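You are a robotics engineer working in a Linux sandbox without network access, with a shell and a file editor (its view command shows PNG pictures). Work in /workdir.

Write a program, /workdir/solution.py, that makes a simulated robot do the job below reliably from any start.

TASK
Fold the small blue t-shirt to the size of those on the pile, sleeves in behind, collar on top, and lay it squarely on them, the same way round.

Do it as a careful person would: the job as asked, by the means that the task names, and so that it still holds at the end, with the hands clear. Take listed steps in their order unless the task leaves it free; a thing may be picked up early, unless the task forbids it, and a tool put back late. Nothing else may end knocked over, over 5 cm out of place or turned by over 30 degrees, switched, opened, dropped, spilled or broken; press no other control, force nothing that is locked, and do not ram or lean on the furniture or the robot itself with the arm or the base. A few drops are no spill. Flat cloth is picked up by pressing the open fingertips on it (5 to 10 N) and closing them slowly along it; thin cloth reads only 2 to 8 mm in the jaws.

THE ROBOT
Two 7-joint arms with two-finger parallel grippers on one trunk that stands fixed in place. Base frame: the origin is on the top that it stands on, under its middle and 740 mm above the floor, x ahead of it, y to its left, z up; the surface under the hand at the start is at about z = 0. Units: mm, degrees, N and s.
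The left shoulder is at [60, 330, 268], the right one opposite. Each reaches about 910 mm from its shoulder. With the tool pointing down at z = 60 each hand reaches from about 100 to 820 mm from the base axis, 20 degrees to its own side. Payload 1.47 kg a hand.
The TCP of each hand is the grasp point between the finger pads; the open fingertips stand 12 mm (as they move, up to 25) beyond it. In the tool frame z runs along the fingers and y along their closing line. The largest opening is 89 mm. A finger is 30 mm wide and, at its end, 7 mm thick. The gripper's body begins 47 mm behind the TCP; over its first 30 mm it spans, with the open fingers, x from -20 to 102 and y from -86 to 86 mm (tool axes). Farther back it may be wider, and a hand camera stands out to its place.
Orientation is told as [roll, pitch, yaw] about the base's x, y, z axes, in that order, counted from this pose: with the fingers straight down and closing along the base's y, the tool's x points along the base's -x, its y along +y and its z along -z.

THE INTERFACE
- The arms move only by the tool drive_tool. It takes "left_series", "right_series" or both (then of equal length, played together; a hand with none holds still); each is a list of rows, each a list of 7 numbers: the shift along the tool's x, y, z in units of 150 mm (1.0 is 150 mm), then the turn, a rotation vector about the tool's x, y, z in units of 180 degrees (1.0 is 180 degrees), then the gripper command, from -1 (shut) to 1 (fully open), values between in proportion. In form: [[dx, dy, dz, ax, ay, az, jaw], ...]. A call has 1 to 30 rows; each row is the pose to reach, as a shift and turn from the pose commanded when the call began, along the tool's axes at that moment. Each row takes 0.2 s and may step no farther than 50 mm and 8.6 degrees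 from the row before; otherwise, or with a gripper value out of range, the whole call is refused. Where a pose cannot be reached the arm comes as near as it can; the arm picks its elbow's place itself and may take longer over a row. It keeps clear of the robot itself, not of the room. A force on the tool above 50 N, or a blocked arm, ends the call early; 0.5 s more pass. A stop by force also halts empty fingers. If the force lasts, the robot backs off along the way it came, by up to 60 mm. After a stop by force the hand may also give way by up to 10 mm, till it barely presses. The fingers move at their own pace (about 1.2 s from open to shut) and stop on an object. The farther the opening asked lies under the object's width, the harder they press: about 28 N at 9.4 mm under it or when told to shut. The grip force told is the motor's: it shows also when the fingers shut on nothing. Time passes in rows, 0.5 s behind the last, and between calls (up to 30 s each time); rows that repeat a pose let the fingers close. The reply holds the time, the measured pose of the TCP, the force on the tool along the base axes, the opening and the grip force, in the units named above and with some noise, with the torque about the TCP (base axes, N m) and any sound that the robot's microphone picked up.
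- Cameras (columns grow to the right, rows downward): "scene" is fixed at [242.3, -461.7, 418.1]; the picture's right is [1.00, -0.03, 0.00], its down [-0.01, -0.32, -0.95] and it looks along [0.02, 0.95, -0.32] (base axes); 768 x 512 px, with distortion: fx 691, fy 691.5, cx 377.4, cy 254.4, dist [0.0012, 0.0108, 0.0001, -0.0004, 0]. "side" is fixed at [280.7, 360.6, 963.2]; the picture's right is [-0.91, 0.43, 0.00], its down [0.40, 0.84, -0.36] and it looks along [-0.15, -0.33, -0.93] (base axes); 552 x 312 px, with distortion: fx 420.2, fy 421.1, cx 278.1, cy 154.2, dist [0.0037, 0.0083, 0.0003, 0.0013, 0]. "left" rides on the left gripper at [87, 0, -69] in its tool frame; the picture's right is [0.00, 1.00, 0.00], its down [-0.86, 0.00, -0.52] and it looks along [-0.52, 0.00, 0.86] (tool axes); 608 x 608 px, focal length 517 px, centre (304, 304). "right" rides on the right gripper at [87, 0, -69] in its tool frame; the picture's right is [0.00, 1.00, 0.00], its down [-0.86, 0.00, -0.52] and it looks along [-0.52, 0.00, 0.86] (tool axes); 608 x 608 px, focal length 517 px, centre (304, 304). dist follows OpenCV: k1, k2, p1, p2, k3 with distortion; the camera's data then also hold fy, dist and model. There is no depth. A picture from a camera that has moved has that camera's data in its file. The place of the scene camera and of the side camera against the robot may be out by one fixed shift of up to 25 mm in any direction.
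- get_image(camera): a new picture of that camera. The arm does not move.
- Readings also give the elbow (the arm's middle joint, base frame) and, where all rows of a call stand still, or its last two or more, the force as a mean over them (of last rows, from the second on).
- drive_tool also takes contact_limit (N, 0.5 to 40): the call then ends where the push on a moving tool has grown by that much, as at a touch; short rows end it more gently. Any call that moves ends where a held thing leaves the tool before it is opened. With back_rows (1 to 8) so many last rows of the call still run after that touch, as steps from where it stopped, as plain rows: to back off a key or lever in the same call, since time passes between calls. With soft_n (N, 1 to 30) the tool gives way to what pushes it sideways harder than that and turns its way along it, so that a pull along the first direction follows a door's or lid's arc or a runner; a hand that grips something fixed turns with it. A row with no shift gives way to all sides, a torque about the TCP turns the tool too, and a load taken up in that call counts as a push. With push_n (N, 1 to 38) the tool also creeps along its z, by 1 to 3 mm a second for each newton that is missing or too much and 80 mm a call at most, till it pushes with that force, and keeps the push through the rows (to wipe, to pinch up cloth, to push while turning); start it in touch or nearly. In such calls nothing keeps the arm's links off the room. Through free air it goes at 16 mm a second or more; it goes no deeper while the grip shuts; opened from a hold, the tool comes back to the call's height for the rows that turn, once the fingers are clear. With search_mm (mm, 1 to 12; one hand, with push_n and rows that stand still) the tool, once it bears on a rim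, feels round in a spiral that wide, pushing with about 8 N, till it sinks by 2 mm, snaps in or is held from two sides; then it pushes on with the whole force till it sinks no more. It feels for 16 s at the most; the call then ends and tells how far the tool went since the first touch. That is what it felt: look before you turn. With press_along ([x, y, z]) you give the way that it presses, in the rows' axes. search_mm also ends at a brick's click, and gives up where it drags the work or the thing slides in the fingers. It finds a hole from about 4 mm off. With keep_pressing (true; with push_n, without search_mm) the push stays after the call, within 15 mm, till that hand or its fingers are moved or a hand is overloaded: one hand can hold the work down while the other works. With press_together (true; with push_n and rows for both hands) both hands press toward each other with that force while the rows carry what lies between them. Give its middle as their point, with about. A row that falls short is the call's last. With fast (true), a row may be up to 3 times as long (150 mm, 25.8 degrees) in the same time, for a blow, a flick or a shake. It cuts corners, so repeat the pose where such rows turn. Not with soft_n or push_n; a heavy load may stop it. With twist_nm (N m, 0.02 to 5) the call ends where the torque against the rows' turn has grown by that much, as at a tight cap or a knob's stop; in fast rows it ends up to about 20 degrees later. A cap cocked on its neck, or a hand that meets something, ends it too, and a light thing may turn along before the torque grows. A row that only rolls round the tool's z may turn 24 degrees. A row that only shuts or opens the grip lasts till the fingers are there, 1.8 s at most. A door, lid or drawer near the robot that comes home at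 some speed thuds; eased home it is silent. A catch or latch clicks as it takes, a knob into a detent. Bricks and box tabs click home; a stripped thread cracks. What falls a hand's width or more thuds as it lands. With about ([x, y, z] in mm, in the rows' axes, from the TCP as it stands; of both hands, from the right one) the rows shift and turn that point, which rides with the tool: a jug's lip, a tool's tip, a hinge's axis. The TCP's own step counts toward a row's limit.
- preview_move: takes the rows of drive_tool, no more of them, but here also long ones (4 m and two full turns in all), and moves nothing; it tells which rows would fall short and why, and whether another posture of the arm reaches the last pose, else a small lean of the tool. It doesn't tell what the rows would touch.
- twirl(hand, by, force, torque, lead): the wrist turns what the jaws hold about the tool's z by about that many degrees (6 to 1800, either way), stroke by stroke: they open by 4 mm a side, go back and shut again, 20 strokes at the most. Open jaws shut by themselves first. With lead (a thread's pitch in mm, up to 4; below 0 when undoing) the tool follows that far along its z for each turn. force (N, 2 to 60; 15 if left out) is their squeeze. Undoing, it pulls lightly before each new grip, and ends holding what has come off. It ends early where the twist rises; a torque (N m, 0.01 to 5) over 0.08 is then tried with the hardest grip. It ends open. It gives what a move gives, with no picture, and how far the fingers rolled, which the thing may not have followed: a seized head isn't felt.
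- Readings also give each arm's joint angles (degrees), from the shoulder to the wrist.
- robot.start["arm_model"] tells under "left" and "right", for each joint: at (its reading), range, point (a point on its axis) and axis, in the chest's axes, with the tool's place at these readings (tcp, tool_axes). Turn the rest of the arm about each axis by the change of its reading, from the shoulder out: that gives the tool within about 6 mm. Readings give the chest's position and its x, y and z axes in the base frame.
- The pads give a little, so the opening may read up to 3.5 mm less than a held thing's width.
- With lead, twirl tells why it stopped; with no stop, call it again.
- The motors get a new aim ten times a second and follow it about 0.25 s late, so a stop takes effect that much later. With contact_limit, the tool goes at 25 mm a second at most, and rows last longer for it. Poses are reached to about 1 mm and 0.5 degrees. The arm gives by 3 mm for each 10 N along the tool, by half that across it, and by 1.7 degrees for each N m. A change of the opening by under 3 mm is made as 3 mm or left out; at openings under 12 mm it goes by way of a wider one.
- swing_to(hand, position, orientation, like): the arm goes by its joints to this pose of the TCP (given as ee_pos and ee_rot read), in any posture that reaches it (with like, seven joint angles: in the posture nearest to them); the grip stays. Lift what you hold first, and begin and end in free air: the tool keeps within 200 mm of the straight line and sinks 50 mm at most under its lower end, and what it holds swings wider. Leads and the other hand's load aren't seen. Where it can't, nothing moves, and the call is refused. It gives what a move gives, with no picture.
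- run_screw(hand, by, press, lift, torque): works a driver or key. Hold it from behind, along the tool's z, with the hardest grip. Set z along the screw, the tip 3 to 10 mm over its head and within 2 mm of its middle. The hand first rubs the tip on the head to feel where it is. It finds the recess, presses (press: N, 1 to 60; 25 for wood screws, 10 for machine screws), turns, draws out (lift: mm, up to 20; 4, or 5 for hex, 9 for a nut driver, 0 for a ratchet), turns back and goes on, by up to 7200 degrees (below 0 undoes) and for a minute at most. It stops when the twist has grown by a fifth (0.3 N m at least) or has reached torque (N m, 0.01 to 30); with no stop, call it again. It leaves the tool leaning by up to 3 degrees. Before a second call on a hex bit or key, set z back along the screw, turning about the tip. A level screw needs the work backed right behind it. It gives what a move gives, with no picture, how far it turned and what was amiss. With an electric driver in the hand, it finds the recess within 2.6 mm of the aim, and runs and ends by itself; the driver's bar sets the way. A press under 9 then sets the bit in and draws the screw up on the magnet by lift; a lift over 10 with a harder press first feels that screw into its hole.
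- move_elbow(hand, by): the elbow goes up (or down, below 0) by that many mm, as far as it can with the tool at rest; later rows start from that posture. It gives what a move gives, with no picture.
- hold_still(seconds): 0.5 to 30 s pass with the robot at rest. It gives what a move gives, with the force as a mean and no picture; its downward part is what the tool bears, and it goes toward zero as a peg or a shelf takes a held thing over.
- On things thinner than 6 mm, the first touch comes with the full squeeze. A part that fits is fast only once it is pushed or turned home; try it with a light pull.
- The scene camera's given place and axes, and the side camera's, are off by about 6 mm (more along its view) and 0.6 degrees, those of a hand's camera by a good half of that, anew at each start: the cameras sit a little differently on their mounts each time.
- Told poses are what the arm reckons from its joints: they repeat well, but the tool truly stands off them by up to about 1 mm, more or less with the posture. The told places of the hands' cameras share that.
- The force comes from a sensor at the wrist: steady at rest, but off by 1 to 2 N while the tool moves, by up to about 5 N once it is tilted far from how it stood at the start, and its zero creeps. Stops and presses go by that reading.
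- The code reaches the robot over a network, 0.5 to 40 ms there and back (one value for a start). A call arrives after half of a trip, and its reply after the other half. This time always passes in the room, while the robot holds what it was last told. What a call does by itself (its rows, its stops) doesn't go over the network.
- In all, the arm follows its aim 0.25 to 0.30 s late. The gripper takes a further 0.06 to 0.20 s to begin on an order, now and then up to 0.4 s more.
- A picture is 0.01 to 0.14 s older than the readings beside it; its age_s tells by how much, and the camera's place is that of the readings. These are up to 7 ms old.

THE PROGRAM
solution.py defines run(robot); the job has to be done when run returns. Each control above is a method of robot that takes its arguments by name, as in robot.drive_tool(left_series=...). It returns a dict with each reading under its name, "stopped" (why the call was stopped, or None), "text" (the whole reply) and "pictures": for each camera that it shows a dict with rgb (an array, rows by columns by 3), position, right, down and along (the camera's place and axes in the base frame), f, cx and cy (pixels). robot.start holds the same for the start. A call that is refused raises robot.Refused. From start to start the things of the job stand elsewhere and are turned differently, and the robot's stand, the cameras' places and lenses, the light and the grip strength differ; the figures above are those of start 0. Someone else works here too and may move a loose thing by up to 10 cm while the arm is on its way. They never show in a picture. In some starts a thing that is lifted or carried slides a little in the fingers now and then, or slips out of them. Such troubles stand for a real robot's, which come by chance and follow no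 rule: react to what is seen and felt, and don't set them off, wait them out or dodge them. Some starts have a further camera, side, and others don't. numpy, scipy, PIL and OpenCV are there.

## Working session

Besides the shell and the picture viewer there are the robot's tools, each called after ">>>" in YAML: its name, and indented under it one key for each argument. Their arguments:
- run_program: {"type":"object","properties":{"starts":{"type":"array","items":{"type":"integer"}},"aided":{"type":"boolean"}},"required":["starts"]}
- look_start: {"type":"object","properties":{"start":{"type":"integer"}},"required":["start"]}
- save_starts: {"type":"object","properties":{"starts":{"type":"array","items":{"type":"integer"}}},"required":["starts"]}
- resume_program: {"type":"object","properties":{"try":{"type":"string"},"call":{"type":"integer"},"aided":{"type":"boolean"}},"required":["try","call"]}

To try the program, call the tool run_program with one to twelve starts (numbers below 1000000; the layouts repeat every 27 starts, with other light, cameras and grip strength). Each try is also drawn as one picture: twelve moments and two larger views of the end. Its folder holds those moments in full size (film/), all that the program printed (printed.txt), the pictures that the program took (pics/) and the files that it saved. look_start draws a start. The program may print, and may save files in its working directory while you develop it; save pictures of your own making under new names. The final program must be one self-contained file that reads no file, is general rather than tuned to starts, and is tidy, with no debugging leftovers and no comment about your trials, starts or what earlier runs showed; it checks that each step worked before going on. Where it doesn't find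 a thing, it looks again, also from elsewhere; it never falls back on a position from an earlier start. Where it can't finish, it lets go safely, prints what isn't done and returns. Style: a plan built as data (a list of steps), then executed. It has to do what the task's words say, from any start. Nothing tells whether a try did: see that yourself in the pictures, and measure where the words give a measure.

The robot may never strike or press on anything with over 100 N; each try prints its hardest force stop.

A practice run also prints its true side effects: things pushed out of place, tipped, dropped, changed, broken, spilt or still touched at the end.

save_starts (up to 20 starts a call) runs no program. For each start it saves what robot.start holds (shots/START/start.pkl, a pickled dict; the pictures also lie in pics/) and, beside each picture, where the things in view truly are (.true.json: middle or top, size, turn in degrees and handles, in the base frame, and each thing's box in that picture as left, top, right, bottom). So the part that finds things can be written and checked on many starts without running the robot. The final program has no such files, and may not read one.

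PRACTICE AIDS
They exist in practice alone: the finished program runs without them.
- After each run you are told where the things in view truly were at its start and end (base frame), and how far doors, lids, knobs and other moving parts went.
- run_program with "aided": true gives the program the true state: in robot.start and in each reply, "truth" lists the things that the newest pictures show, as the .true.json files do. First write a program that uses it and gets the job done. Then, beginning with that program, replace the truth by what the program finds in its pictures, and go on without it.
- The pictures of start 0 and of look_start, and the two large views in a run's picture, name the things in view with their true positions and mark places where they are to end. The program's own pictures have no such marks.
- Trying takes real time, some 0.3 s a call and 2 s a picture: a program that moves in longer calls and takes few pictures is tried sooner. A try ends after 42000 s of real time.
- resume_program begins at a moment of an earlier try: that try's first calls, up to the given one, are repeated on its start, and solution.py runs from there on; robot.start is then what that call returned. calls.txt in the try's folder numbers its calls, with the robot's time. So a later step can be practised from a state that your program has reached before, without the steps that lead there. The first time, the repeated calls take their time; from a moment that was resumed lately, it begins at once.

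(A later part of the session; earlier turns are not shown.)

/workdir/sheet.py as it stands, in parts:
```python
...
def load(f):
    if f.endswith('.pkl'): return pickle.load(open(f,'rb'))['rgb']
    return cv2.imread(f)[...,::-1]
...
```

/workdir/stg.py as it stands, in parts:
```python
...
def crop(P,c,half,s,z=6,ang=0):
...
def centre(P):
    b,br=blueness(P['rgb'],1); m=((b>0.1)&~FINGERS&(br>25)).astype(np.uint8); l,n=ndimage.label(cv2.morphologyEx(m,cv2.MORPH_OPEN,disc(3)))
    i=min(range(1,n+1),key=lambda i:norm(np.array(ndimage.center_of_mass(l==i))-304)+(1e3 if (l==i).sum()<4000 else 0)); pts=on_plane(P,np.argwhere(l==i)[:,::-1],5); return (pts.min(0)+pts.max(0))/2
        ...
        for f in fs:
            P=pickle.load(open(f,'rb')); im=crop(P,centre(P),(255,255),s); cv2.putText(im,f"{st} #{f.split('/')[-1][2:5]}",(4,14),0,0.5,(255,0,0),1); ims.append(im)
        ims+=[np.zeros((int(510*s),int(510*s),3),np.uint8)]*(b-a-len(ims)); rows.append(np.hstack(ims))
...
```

```bash
cd /workdir && awk '/STEP fold the hem/{p=1} p' runs/015_start21/log.txt | head -40 | cut -c1-330; echo; awk '/STEP lay/{p=1} p' runs/015_start10/log.txt | tail -32 | cut -c1-330
```

```text
STEP fold the hem up
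FIT -6 0.0 {'left': [[175, -3, 28, 91, 0, -25, 0], [535, 101, 48, 108, 0, 0, 30]], 'right': [[198, -184, 27, -72, 5, -14, 0], [617, -58, 48, -72, 0, 0, 30]]}
#75 [2900s t=139.4] travel n=5 l:[175 7 137.3] [-0 -25 -89] F[-0.1, 1.2, 0.4] o42.0 g0.0 r:[196 -179 136.8] [-0 15 107] F[0.4, -0.1, 0.5] o42.0 g0.0
      T [191 -202 9] [200 -51 13] [477 -29 22] [458 -31 37] [599 -19 2] 0.62 37.0 q [5 -63 63 163 83 64 102] [-1 -77 60 164 43 84 87]
#76 [2918s t=142.0] pinch n=3 l:[175 5 42.6] [-0 -25 -89] F[0.0, 0.7, 0.4] o42.0 g0.1 r:[195 -179 43.5] [0 15 107] F[0.2, 0.0, 0.4] o42.0 g0.0
      T [191 -202 9] [200 -50 13] [477 -29 22] [458 -31 37] [599 -19 2] 0.62 37.0 q [8 -6 72 159 102 9 72] [23 -30 44 174 15 40 122]
#77 [3016s t=145.1] pinch n=5 l:[175 -1 31.8] [0 -25 -89] F[-0.3, 2.7, 7.6] o3.6 g27.8 r:[198 -180 30.1] [-0 14 107] F[0.5, -0.7, 5.2] o2.8 g28.2
      T [202 -204 3] [180 -54 7] [465 -31 22] [446 -34 37] [590 -19 2] 0.6 37.0 q [18 7 60 152 122 -1 45] [20 -26 46 175 14 35 123]
#78 [3152s t=149.2] put_down n=17 l:[500 91 48.4] [-0 -0 -72] F[0.2, -0.3, 0.0] o3.6 g27.9 r:[582 -72 43.6] [0 0 108] F[0.0, 0.6, -0.1] o2.8 g28.2
      T [584 -87 12] [519 61 25] [479 -25 17] [471 -17 27] [598 -20 2] 0.32 47.0 q [-6 68 69 83 116 -73 -3] [12 36 17 100 -14 46 108]
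#79 [3213s t=151.5] put_down n=5 l:[535 102 159.1] [-0 0 -72] F[0.3, 0.4, -0.1] o30.4 g0.1 r:[616 -60 153.7] [0 0 108] F[0.5, 0.0, 0.2] o30.0 g0.1
      T [600 -80 14] [527 63 22] [477 -25 17] [469 -17 26] [598 -20 2] 0.32 46.0 q [-2 65 73 63 120 -88 -16] [13 34 17 84 -11 64 105]
PREVIEW left hand would fall short: row 2 (row 2: joint 5, 6 at its end (1 is at the shoulder); short by 83.0 mm and 19.0 degrees; another posture of the arm reaches the last pose)
PREVIEW left hand would fall short: row 2, 3, 4 (row 2: joint 5, 6 at its end (1 is at the shoulder); short by 83.0 mm and 19.0 degrees; another posture of the arm reaches the last pose)
PREVIEW left hand would fall short: row 4 (row 4: joint 5, 6 at its end (1 is at the shoulder); short by 83.0 mm and 19.0 degrees; another posture of the arm reaches the last pose)
PREVIEW left hand would fall short: row 2, 3 (row 2: joint 5, 6 at its end (1 is at the shoulder); short by 83.0 mm and 19.0 degrees; another posture of the arm reaches the last pose)
PREVIEW left hand would fall short: row 2, 3, 4, 5 (row 2: joint 5, 6 at its end (1 is at the shoulder); short by 83.0 mm and 19.0 degrees; another posture of the arm reaches the last pose)
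PREVIEW left hand would fall short: row 4, 5 (row 4: joint 5, 6 at its end (1 is at the shoulder); short by 83.0 mm and 19.0 degrees; another posture of the arm reaches the last pose)
PREVIEW left hand would fall short: row 2, 3, 4 (row 2: joint 5, 6 at its end (1 is at the shoulder); short by 83.0 mm and 19.0 degrees; another posture of the arm reaches the last pose)
PREVIEW left hand would fall short: row 2, 3, 4 (row 2: joint 5, 6 at its end (1 is at the shoulder); short by 83.0 mm and 19.0 degrees; another posture of the arm reaches the last pose)
PREVIEW left hand would fall short: row 1, 2, 3, 4, 5, 6 (row 1: joint 6 at its end (1 is at the shoulder); short by 74.0 mm and 0.0 degrees; another posture of the arm reaches the last pose)
PREVIEW left hand would fall short: row 1, 2, 3, 4, 5, 6 (row 1: joint 6 at its end (1 is at the shoulder); short by 74.0 mm and 0.0 degrees; another posture of the arm reaches the last pose)
#80 [3226s t=154.1] travel n=13 l:[535 102 250.8] [-0 0 -72] F[-0.1, 0.0, 0.1] o30.4 g0.0 r:[616 -58 325.0] [0 0 108] F[0.3, 0.0, -0.1] o30.0 g0.1
    NOTE left hand out of reach, approached as far as the arm can: row 2 (row 2: joint 6 at its end (1 is at the shoulder); short by 80.0 mm and 0.0 degrees)
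      T [600 -80 14] [527 63 22] [477 -25 17] [469 -17 26] [598 -20 2] 0.32 46.0 q [15 56 41 36 147 -96 -34] [16 34 17 55 -10 92 103]
SETBACK Could not fold the hem up: the hands do not get where they should.

#81 [3230s t=155.5] let_go n=1 l:[535 102 256.3] [0 -0 -72] F[0.1, 0.0, -0.3] o88.8 g0.0 r:[617 -58 355.3] [0 0 108] F[0.3, 0.2, -0.1] o88.4 g0.1
    NOTE left hand out of reach, approached as far as the arm can: row 1 (row 1: joint 6 at its end (1 is at the shoulder); short by 25.0 mm and 0.0 degrees)
      T [600 -80 14] [527 63 22] [477 -25 17] [469 -17 26] [598 -20 2] 0.32 46.0 q [19 54 27 34 159 -94 -39] [19 38 17 42 -11 101 102]
PREVIEW left hand would fall short: row 2 (row 2: joint 5, 6 at its end (1 is at the shoulder); short by 109.0 mm and 30.0 degrees; another posture of the arm reaches the last pose)
PREVIEW left hand would fall short: row 4 (row 4: joint 5, 6 at its end (1 is at the shoulder); short by 109.0 mm and 30.0 degrees; another posture of the arm reaches the last pose)
PREVIEW left hand would fall short: row 2, 3 (row 2: joint 5, 6 at its end (1 is at the shoulder); short by 109.0 mm and 30.0 degrees; another posture of the arm reaches the last pose)
PREVIEW left hand would fall short: row 4, 5 (row 4: joint 5, 6 at its end (1 is at the shoulder); short by 109.0 mm and 30.0 degrees; another posture of the arm reaches the last pose)
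PREVIEW left hand would fall short: row 2, 3, 4 (row 2: joint 5, 6 at its end (1 is at the shoulder); short by 109.0 mm and 30.0 degrees; another posture of the arm reaches the last pose)
PREVIEW left hand would fall short: row 2, 3, 4 (row 2: joint 5, 6 at its end (1 is at the shoulder); short by 109.0 mm and 30.0 degrees; another posture of the arm reaches the last pose)
PREVIEW left hand would fall short: row 2, 3, 4 (row 2: joint 5, 6 at its end (1 is at the shoulder); short by 109.0 mm and 30.0 degrees; another posture of the arm reaches the last pose)
PREVIEW left hand would fall short: row 2, 3, 4, 5 (row 2: joint 5, 6 at its end (1 is at the shoulder); short by 109.0 mm and 30.0 degrees; another posture of the arm reaches the last pose)
PREVIEW left hand would fall short: row 1, 2, 3, 4, 5, 6 (row 1: joint 6 at its end (1 is at the shoulder); short by 71.0 mm and 0.0 degrees; another posture of the arm reaches the last pose)
PREVIEW left hand would fall short: row 1, 2, 3, 4, 5, 6 (row 1: joint 6 at its end (1 is at the shoulder); short by 71.0 mm and 0.0 degrees; another posture of the arm reaches the last pose)

#105 [4994s t=242.8] stack n=10 l:[546 -6 339.5] [0 -0 93] F[-0.1, -0.3, -0.3] o4.0 g28.0 r:[552 -145 344.0] [-1 -20 93] F[0.0, 0.8, -0.4] o5.3 g27.6
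      T [519 2 140] [515 -128 168] [565 -45 170] [522 -75 208] [564 -56 86] 0.1 338.0 q [24 26 17 65 -8 90 -48] [11 5 1 95 20 77 96]
#106 [5098s t=246.6] stack n=12 l:[370 -392 337.3] [-24 36 83] F[0.4, -0.7, -1.1] o4.0 g28.2 r:[380 -538 339.1] [0 0 91] F[-0.3, 0.6, 0.1] o5.3 g27.7
      T [366 -419 149] [343 -534 155] [370 -495 139] [339 -459 196] [390 -442 95] 0.11 343.0 q [56 37 17 68 -25 36 -8] [-9 -20 -19 117 -7 82 62]
#107 pic stack scene
#108 [5227s t=250.6] put_down n=13 l:[162 -400 116.9] [51 23 102] F[0.2, -0.6, 0.4] o3.7 g27.9 r:[147 -544 114.1] [0 0 91] F[0.2, 0.3, 0.8] o5.3 g28.6
      T [251 -370 52] [243 -568 68] [306 -485 68] [245 -456 63] [358 -447 51] 0.34 122.0 q [44 70 50 61 11 54 -30] [-34 -50 -38 170 -35 58 47]
#109 [5276s t=252.8] put_down n=6 l:[129 -401 226.7] [64 26 108] F[0.3, -0.2, 1.1] o29.4 g0.0 r:[112 -544 224.4] [0 0 91] F[-0.1, -0.2, 0.4] o30.4 g0.0
      T [252 -371 51] [244 -569 66] [306 -485 67] [245 -456 63] [357 -447 51] 0.36 107.0 q [38 64 59 68 18 54 -30] [-37 -63 -29 157 -26 83 41]
PREVIEW left hand would fall short: row 1 (row 1: the arm would meet the other arm; short by 385.0 mm and 53.0 degrees; another posture of the arm reaches the last pose) / right hand would fall short: row 1 (ro
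PREVIEW left hand would fall short: row 1, 2, 3 (row 1: the arm would meet the other arm; short by 385.0 mm and 53.0 degrees; another posture of the arm reaches the last pose)
PREVIEW left hand would fall short: row 3, 4 (row 3: the arm would meet the other arm; short by 396.0 mm and 55.0 degrees; another posture of the arm reaches the last pose)
PREVIEW left hand would fall short: row 1 (row 1: the arm would meet the other arm; short by 385.0 mm and 53.0 degrees; another posture of the arm reaches the last pose) / right hand would fall short: row 1 (ro
PREVIEW left hand would fall short: row 1, 2, 3 (row 1: the arm would meet the other arm; short by 385.0 mm and 53.0 degrees; another posture of the arm reaches the last pose)
PREVIEW left hand would fall short: row 3, 4, 5 (row 3: the arm would meet the other arm; short by 396.0 mm and 55.0 degrees; another posture of the arm reaches the last pose)
PREVIEW left hand would fall short: row 1 (row 1: the arm would meet the other arm; short by 385.0 mm and 53.0 degrees; another posture of the arm reaches the last pose) / right hand would fall short: row 1 (ro
PREVIEW left hand would fall short: row 1 (row 1: the arm would meet the other arm; short by 385.0 mm and 53.0 degrees; another posture of the arm reaches the last pose) / right hand would fall short: row 1 (ro
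PREVIEW left hand would fall short: row 1, 2 (row 1: the arm is stretched; short by 141.0 mm and 0.0 degrees; another posture of the arm reaches the last pose)
PREVIEW left hand would fall short: row 1, 2, 3, 4 (row 1: the arm is stretched; short by 141.0 mm and 0.0 degrees; another posture of the arm reaches the last pose)
#110 [5296s t=255.6] travel n=17 l:[230 -400 268.8] [64 26 108] F[0.1, -0.3, 0.7] o29.4 g0.1 r:[276 -544 295.5] [0 0 91] F[0.1, -0.3, 0.1] o30.4 g0.0
    NOTE left hand out of reach, approached as far as the arm can: row 2 (row 2: the arm is stretched; short by 58.0 mm and 0.0 degrees)
      T [252 -371 51] [244 -569 66] [306 -485 67] [245 -456 63] [357 -447 51] 0.36 107.0 q [50 75 56 25 13 81 -25] [-23 -36 -16 136 -10 79 55]
SETBACK Could not lay the shirt on the pile: the hands do not get where they should.

#111 [5301s t=257.7] let_go n=1 l:[229 -399 278.4] [64 26 108] F[0.0, -0.5, 0.7] o88.7 g0.1 r:[276 -544 325.3] [0 0 91] F[0.0, 0.0, 0.5] o88.7 g0.1
    NOTE left hand out of reach, approached as far as the arm can: row 1 (row 1: the arm is stretched; short by 21.0 mm and 0.0 degrees)
      T [252 -371 51] [244 -569 66] [306 -485 67] [245 -456 63] [357 -447 51] 0.36 107.0 q [50 75 56 23 13 82 -24] [-22 -36 -16 131 -10 84 55]
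#112 [5307s t=260.8] travel n=8 l:[308 330 479.9] [1 -0 -180] F[-0.7, 0.5, -0.2] o88.7 g0.0 r:[312 -329 479.6] [0 0 180] F[0.3, -0.4, 0.1] o88.7 g0.1
      T [252 -371 51] [244 -569 66] [306 -485 67] [245 -456 63] [357 -447 51] 0.36 107.0 q [-39 -38 18 104 13 112 -19] [9 -34 -4 105 -3 109 4]
#113 [5311s t=262.3] straighten n=0 l:[310 330 479.9] [0 -0 -180] F[-0.3, 0.4, 0.0] o88.7 g0.1 r:[312 -329 479.7] [0 0 180] F[0.1, -0.2, 0.3] o88.7 g0.0
      T [252 -371 51] [244 -569 66] [306 -485 67] [245 -456 63] [357 -447 51] 0.36 107.0 q [-0 -34 -0 105 0 110 0] [9 -34 -4 105 -3 109 4]
Not done: lay the shirt on the pile.
```

```bash
cd /workdir && head -12 e4.py e5.py e6.py e7.py | cut -c1-160; for s in runs/014_start*; do echo $s $(grep -c . $s/log.txt) $(grep -E "^LAYOUT" $s/log.txt); done; rm -f tmp/s.png; python stg.py 014 2 8 0.55 5 9 3 21 24 12
```

```text
==> e4.py <==


def spin_for(hand, xy, axis, prefer):
    out = bearing(hand, xy)
    opts = [s for s in axis + 180 * np.arange(-3, 4) if abs(s - out) < 160]
    return min(opts, key=lambda s: abs(s - prefer))
def pinch(A, goals, mode, width=50, force=6):
    A.go({h: [changed(p, z=110, opening=width), changed(p, z=tip_length(width) + 14, opening=width)] for h, p in goals.items()}, turn=24, fast=True)
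    if mode == 0:
        A.go({h: [A.at[h]] * 4 + [changed(A.at[h], opening=w) for w in np.linspace(width, 0, 6)[1:]] for h in goals}, push_n=force)
    elif mode == 1:
        A.go({h: [A.at[h]] * 4 for h in goals}, push_n=force)

==> e5.py <==
def run(robot):
    A = Arms(robot); h_, H_, s_, S_, N_ = shirt(A)
    a, b = (H_, h_) if H_[1] > h_[1] else (h_, H_)
    u = unit(a - b); v = turned(u, 90); v = v if v @ (N_ - a) > 0 else -v
    G = {'left': pose(a - 20 * u + 12 * v, 30, heading(u)), 'right': pose(b + 20 * u + 12 * v, 30, heading(u) - 180)}
    pinch(A, G)
    L = np.linalg.norm(a - b) - 40; L = 278; Y = 60; x0 = 660; x1 = 230
    P = lambda h, x, z: reachable(h, pose((x, Y + SIDE[h] * L / 2), z, 90 * SIDE[h]))
    A.go({h: [P(h, 480, 250), P(h, 500, 500)] for h in HANDS})
    A.picture('scene')
    A.go({h: [P(h, x0, 490), P(h, x0 - 20, 440), P(h, (x0 + x1) / 2, 200), P(h, x1, 36)] for h in HANDS})
    let_go(A, HANDS)

==> e6.py <==
def run(robot):
    A = Arms(robot); T = robot.start['truth']
    c = np.array(T[0]['centre']); pile = np.array([t for t in T if t['name'].startswith('folded')][0]['centre'])
    wide = {'left': eye([370, 300, 680], 0, 0), 'right': eye([370, -280, 680], 0, 0)}
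    A.go({h: [changed(A.at[h], xy=wide[h][:2] + [40, 0], z=420, spin=A.at[h][3] * 0.6), wide[h]] for h in HANDS}, turn=20, step=90, fast=True)
    A.picture('left'); A.picture('right')
    A.go({'right': eye([pile[0], pile[1], 480], 0, 0)}, turn=20, step=90, fast=True); A.picture('right')
    park = {h: pose((330, 330 * SIDE[h]), 400, 0, opening=OPEN) for h in HANDS}
    A.go({'right': park['right']}, turn=20, step=90, fast=True)
    A.go({'left': eye([370, 10, 680], 0, 0)}, turn=20, step=90, fast=True); A.picture('left')
    A.go({'left': eye([c[0], c[1], 480], 0, 0)}, turn=20, step=90, fast=True); A.picture('left')

==> e7.py <==


def run(robot):
    a = Arms(robot)
    P = {hand: pose((310, 330 * SIDE[hand]), 480, 0, opening=OPEN) for hand in HANDS}
    def show(t):
        print(t, a.reply['time_s'], *[np.round(a.reply[h + k]).astype(int).tolist() for h in HANDS for k in ('_joint angles', '_elbow')], a.reply['stopped'])
    def series(paths):
        out = {}
        for hand, poses in paths.items():
            origin, frame = a.at[hand][:3], axes_of(a.at[hand])
            out[hand + "_series"] = [[*map(float, (p[:3] - origin) @ frame / 150), *map(float, Rotation.from_matrix(frame.T @ axes_of(p)).as_rotvec() / np.pi), 
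runs/014_start0 110 LAYOUT 0 {'order': -1}
runs/014_start10 240 LAYOUT 10 {}
runs/014_start11 141 LAYOUT 11 {}
runs/014_start12 161 LAYOUT 12 {'radius': 100}
runs/014_start15 143 LAYOUT 15 {'radius': 100}
runs/014_start18 142 LAYOUT 18 {'press': 3}
runs/014_start21 135 LAYOUT 21 {'single': 1}
runs/014_start22 137 LAYOUT 22 {'single': 1, 'order': -1, 'radius': 100}
runs/014_start24 154 LAYOUT 24 {'radius': 170}
runs/014_start3 139 LAYOUT 3 {'press': 6, 'single': 1}
runs/014_start5 160 LAYOUT 5 {}
runs/014_start9 121 LAYOUT 9 {}
```

View /workdir/tmp/s.png

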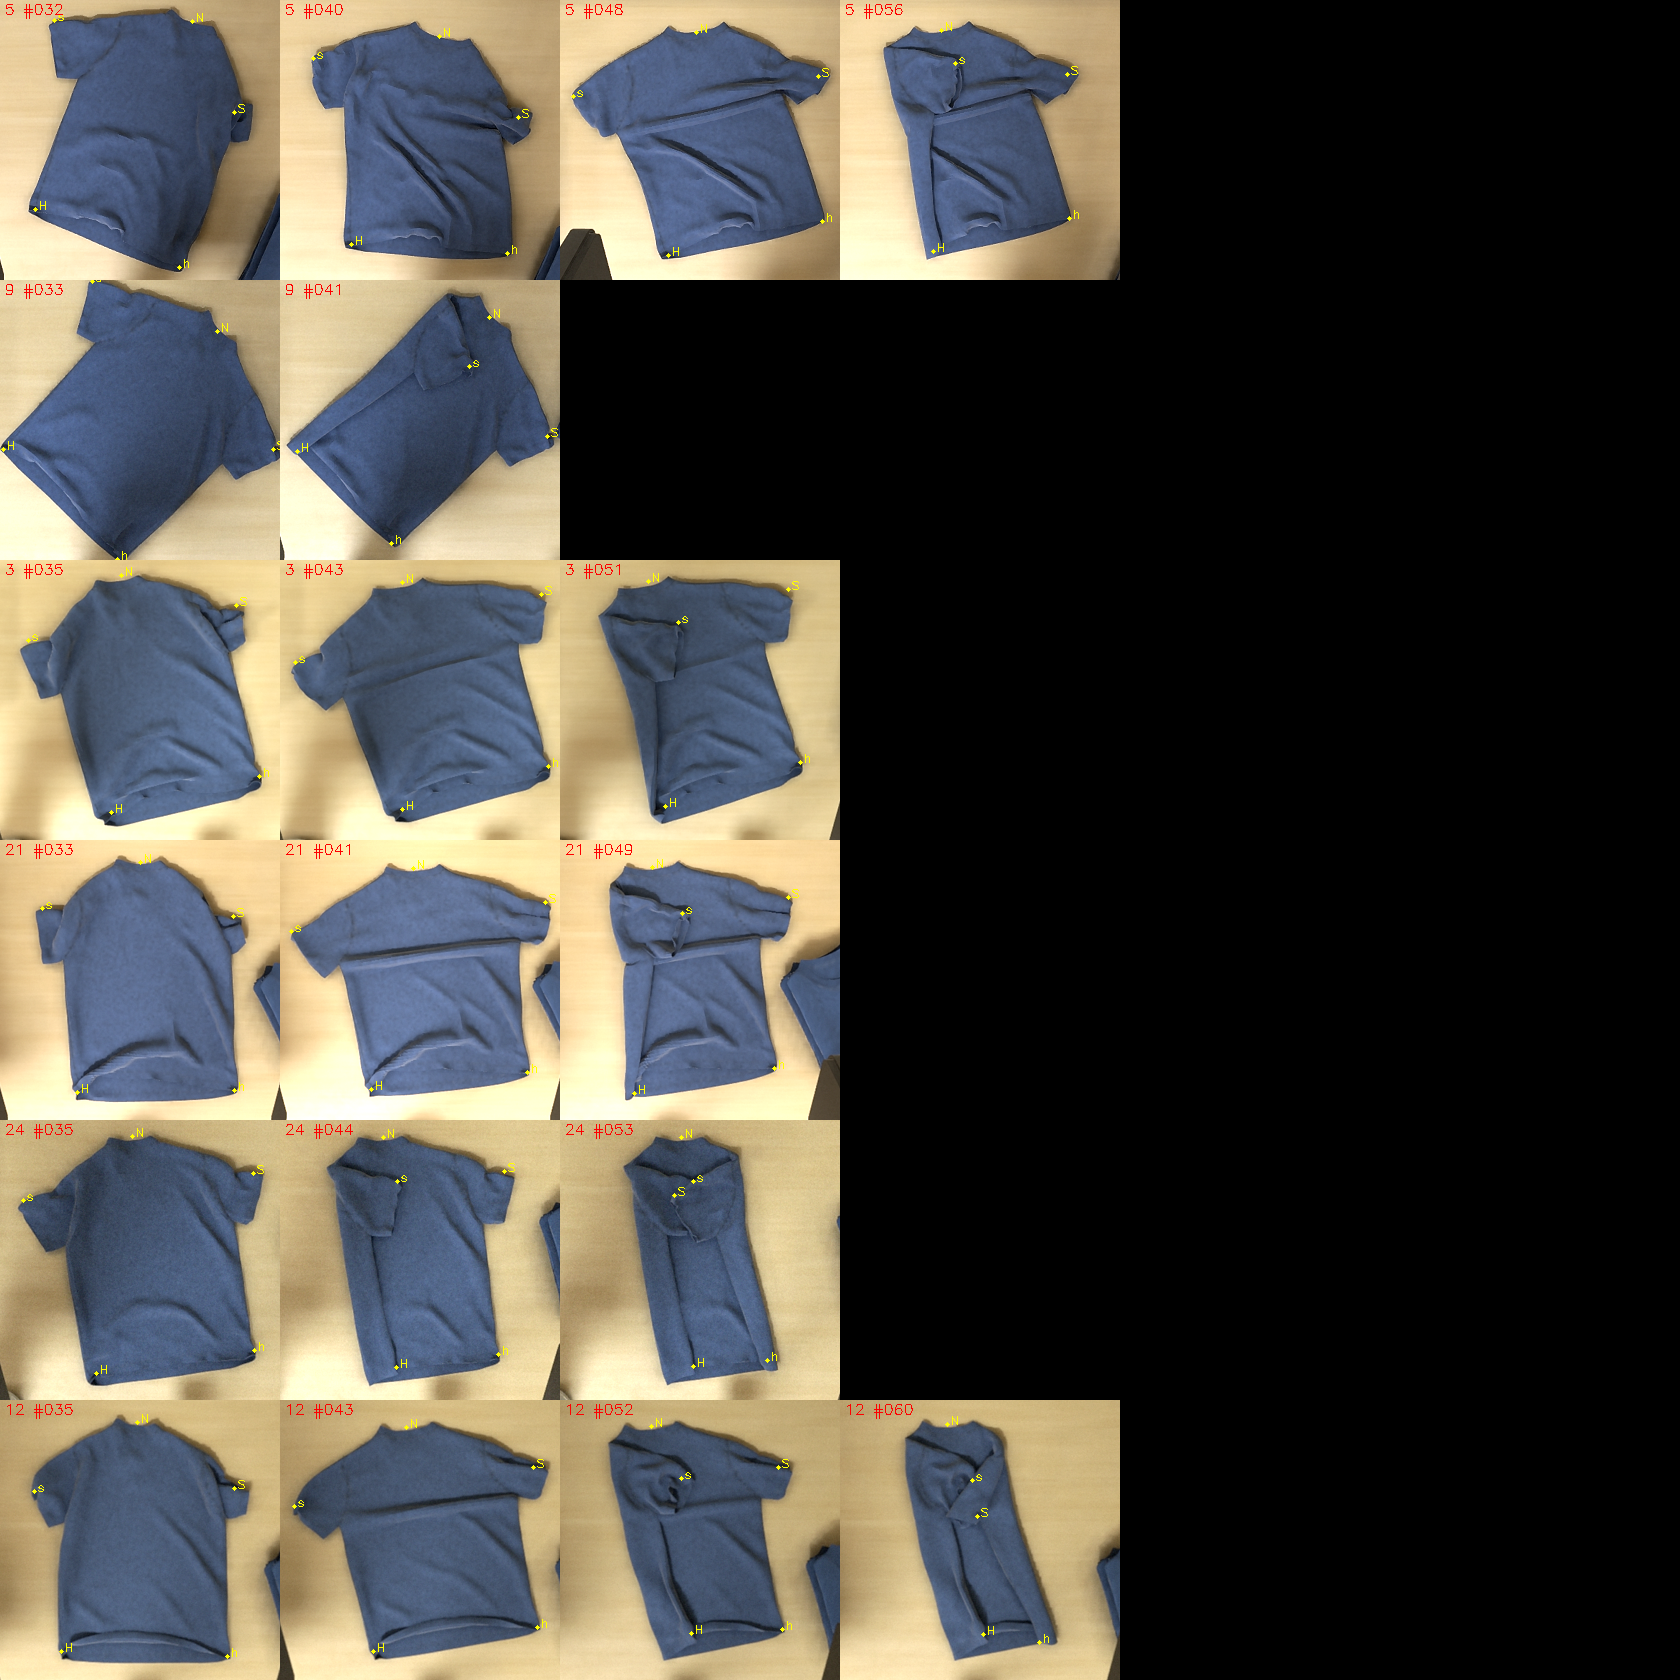

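```bash
cd /workdir && rm -f tmp/s.png; python - <<'E'
import sys
sys.argv=['x']
from stg import *
rows=[]
for st,a in ((24,8),(12,8),(3,6),(10,0),(18,0),(15,0)):
    fs=sorted(glob.glob(f'/workdir/runs/015_start{st}/v_*find_shirt*'))[a:a+7]; ims=[]; s=0.48
    for f in fs:
        P=pickle.load(open(f,'rb')); im=crop(P,centre(P),(285,285),s); cv2.putText(im,f"{st} #{f.split('/')[-1][2:5]}",(4,14),0,0.5,(255,0,0),1); ims.append(im)
    ims+=[ims[0]*0]*(7-len(ims)); rows.append(np.hstack(ims))
cv2.imwrite('/workdir/tmp/s.png',np.vstack(rows)[...,::-1])
E
```

```text
(no output)
```

View /workdir/tmp/s.png

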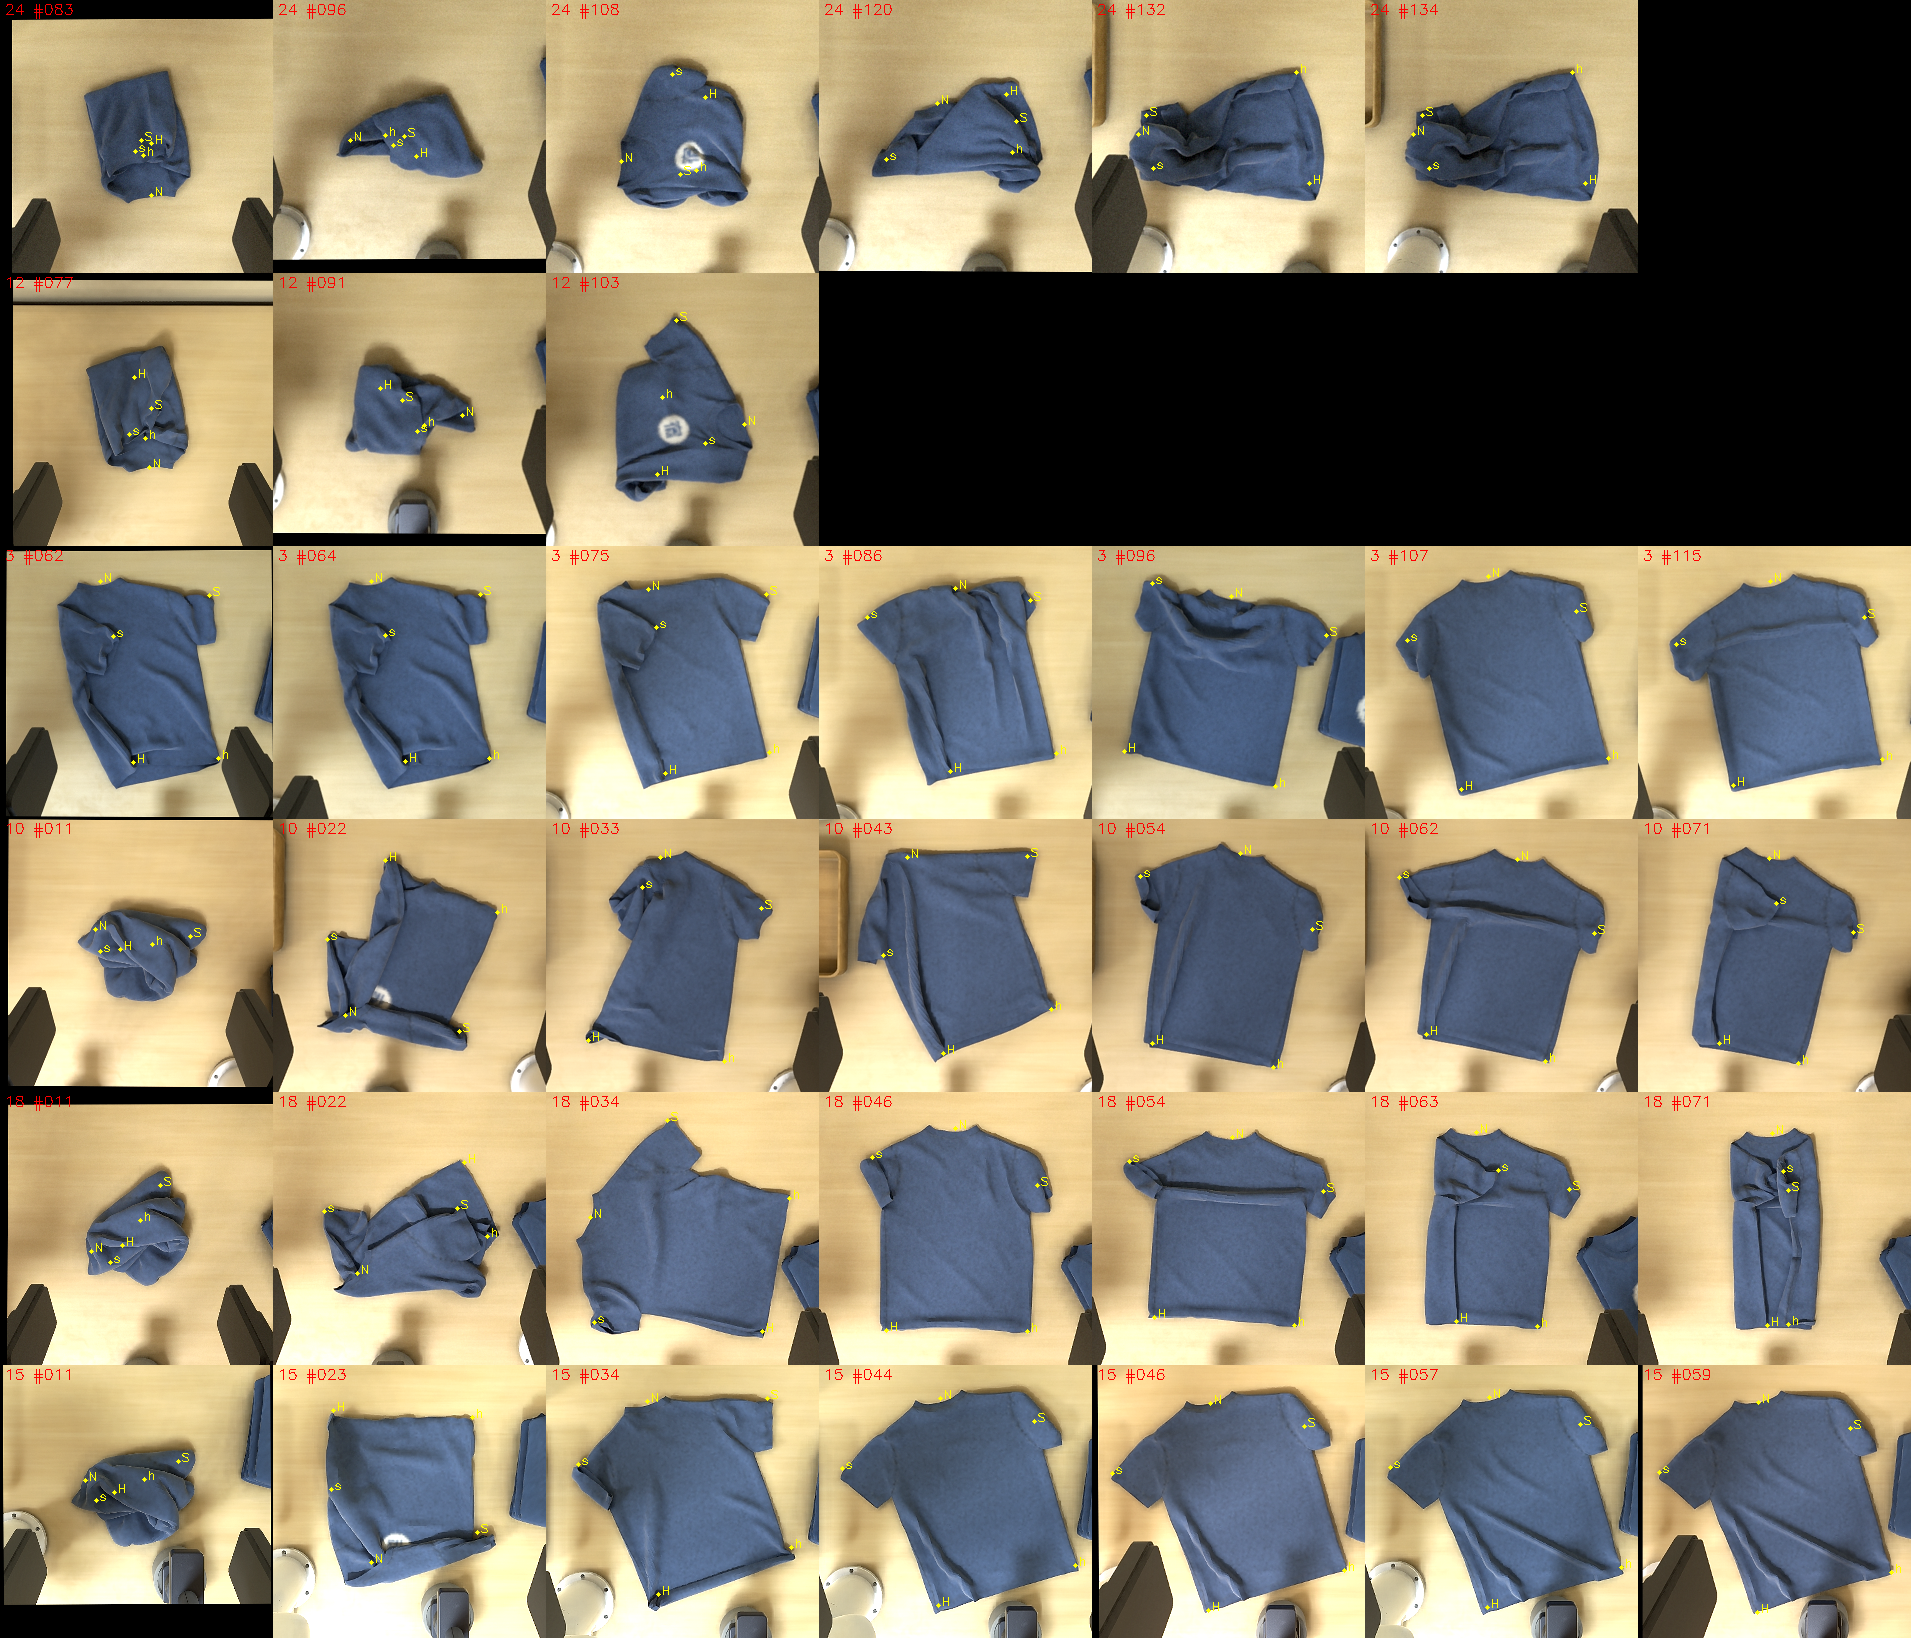

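```bash
cd /workdir && for s in 22 24 12 18 10 3 21 5 11 0 15; do echo -n "$s: "; awk '/STEP draw/{p=1} p&&/CUFFS/&&!c{print; c=1} p&&/put_down/{print; exit}' runs/015_start$s/log.txt | sed 's/array//g; s/#.*put_down//' | tr '\n' ' ' | cut -c1-230; echo; done; for s in 22 24 12 0 11; do echo "$s"; awk '/STEP fold one/{p=1} /STEP turn/{exit} p&&/put_down n=(1|2)[0-9]/{print}' runs/015_start$s/log.txt | sed 's/#.*put_down//' | cut -c1-200; done
```

```text
22: CUFFS {1: ([219., 126.]), -1: ([201., 142.])}  n=4 l:[438 226 35.9] [0 -0 -174] F[-0.2, -0.4, 0.7] o2.7 g28.3 r:[483 -177 34.6] [0 -0 -174] F[-0.1, 0.3, 0.6] o3.7 g27.8 

24: CUFFS {1: ([205., 126.]), -1: ([183., 158.])}  n=4 l:[526 288 34.9] [0 -0 -177] F[0.0, -1.7, 0.4] o3.2 g27.7 r:[549 -119 34.5] [0 -0 -177] F[-0.1, 2.1, 0.4] o4.4 g27.2 

12: CUFFS {1: ([199., 104.]), -1: ([187., 154.])}  n=4 l:[441 234 35.3] [-0 -0 -174] F[0.4, -0.3, 0.2] o3.3 g28.5 r:[486 -169 34.7] [-0 -0 -174] F[-0.3, 0.7, 0.0] o3.3 g28.1 

18: CUFFS {1: ([193., 102.]), -1: ([187., 106.])}  n=4 l:[485 175 34.9] [0 -0 -180] F[0.2, -5.1, 0.3] o3.9 g24.1 r:[487 -226 35.2] [0 0 -180] F[0.1, 4.8, -0.2] o3.9 g24.2 

10: CUFFS {1: ([201., 112.]), -1: ([189., 112.])}  n=3 l:[503 117 34.1] [-0 -0 172] F[0.0, -1.5, 0.0] o5.3 g5.0 r:[446 -269 34.1] [0 -0 171] F[0.3, 1.3, 0.2] o3.1 g28.0 

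3: CUFFS {1: ([211., 110.]), -1: ([217., 138.])}  n=3 l:[405 277 34.7] [0 -0 -164] F[-0.2, 0.1, 0.1] o2.7 g28.3 r:[510 -99 34.0] [0 -0 -164] F[-0.5, 0.1, 0.4] o3.6 g28.4 

21: CUFFS {1: ([213., 122.]), -1: ([171., 148.])}  n=5 l:[470 175 34.0] [-0 -0 -175] F[-0.2, 0.1, 0.1] o3.2 g27.6 r:[508 -242 34.2] [0 -0 -175] F[-0.2, 0.4, 0.4] o2.4 g27.9 

5: CUFFS {1: ([197., 124.]), -1: ([169., 178.])}  n=5 l:[618 494 33.8] [0 -0 162] F[0.0, -1.2, 0.0] o2.9 g27.9 r:[493 95 33.7] [0 -0 162] F[0.0, 0.6, 0.0] o2.9 g27.4 

11: CUFFS {1: ([207., 102.]), -1: ([203., 142.])}  n=4 l:[698 416 33.2] [0 0 -43] F[0.2, -0.1, 0.3] o2.0 g27.6 r:[427 124 38.0] [-13 0 -43] F[0.0, 0.2, 0.3] o2.8 g27.6 

0: CUFFS {1: ([215., 104.]), -1: ([207., 140.])}  n=3 l:[497 390 33.9] [0 -0 180] F[0.1, 0.0, 0.2] o3.5 g28.1 r:[496 -16 34.2] [0 -1 180] F[0.2, 0.3, -0.1] o3.2 g28.1 

15: CUFFS {1: ([187.,  88.]), -1: ([187., 100.])}  n=5 l:[316 319 36.2] [0 -0 -164] F[1.5, -5.7, 0.3] o4.5 g28.5 r:[428 -67 34.5] [-0 -0 -164] F[-1.9, 5.6, 0.2] o2.6 g28.1 

22
 n=12 l:[466 20 38.9] [0 -0 -172] F[0.0, 0.2, 0.7] o2.7 g27.6 r:[180 20 37.7] [0 0 -172] F[0.0, 0.0, 0.4] o2.4 g27.6
 n=11 l:[180 -39 37.2] [0 -0 -173] F[-0.1, -0.1, 0.6] o2.7 g28.2 r:[450 27 38.1] [0 0 -173] F[-0.4, -0.2, 0.9] o3.7 g27.7
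 n=15 l:[527 80 47.5] [0 -0 -83] F[-0.4, -0.3, 0.6] o2.4 g27.7 r:[537 -31 52.6] [-10 -8 98] F[0.1, 0.2, 0.5] o2.7 g27.8
24
 n=11 l:[545 82 38.4] [0 -0 -174] F[-0.4, 0.6, 0.1] o3.2 g27.6 r:[268 104 36.4] [-0 0 6] F[0.2, 0.4, 0.4] o2.4 g28.2
 n=11 l:[265 30 37.4] [0 0 5] F[0.0, -0.2, 0.4] o2.8 g27.6 r:[520 88 37.9] [0 -0 -175] F[0.2, -0.5, 0.7] o4.0 g27.7
 n=15 l:[600 168 47.6] [-0 0 -82] F[-0.2, 0.0, 0.2] o2.0 g27.7 r:[614 58 51.8] [-10 -8 99] F[-0.2, -0.2, 0.3] o2.0 g25.5
12
 n=11 l:[476 42 37.5] [-0 -0 -169] F[0.1, 0.1, 0.4] o3.3 g28.0 r:[185 34 37.2] [-0 -0 -169] F[0.3, -0.2, 0.2] o2.4 g27.7
 n=11 l:[192 -56 38.0] [-0 -0 -169] F[0.2, 0.1, 0.4] o2.7 g28.3 r:[436 32 37.8] [0 -0 -169] F[0.5, -0.9, 0.3] o3.9 g27.8
 n=16 l:[534 46 47.2] [-0 0 100] F[-0.3, -0.1, 0.2] o2.4 g27.7
0
 n=11 l:[514 200 37.1] [-0 -0 -177] F[-0.2, 0.5, 0.7] o4.1 g27.6 r:[227 220 34.9] [0 -0 -177] F[-0.2, 0.4, 1.2] o3.5 g27.5
 n=18 l:[535 284 33.7] [-0 0 -91] F[-0.2, -0.4, 1.2] o6.5 g17.6 r:[531 80 32.4] [0 -0 89] F[0.0, 0.0, 0.0] o2.7 g27.6
 n=21 l:[234 281 41.7] [-20 18 -94] F[0.0, -0.2, 0.5] o3.2 g28.1 r:[225 81 32.0] [-0 -0 89] F[0.1, 0.4, 0.0] o2.4 g27.3
 n=18 l:[537 283 34.1] [0 0 -91] F[-0.2, -0.1, 0.9] o3.5 g28.5 r:[532 77 32.8] [-0 0 89] F[0.2, 0.5, -0.2] o2.7 g27.9
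 n=18 l:[535 280 33.5] [-0 0 -91] F[-0.4, -0.5, 0.9] o4.1 g28.4 r:[532 81 31.7] [0 0 89] F[0.2, 1.0, -0.6] o2.4 g27.8
 n=18 l:[536 280 33.6] [0 0 -91] F[-0.7, -0.5, 1.1] o5.9 g20.6 r:[531 82 32.3] [0 0 89] F[0.3, 0.4, -0.2] o2.7 g28.2
11
 n=11 l:[554 300 38.2] [0 0 -45] F[0.4, 0.3, 0.5] o2.8 g27.8
 n=13 l:[300 440 37.5] [-0 0 -41] F[0.3, -0.4, 0.9] o3.1 g27.8 r:[550 285 44.2] [-41 2 138] F[-0.2, 0.2, 0.2] o3.9 g7.1
 n=16 l:[646 288 53.1] [-10 -8 -129] F[0.1, -0.5, 0.2] o2.0 g27.3 r:[579 184 47.8] [3 26 -129] F[-0.1, 0.7, 0.3] o2.5 g28.1
```

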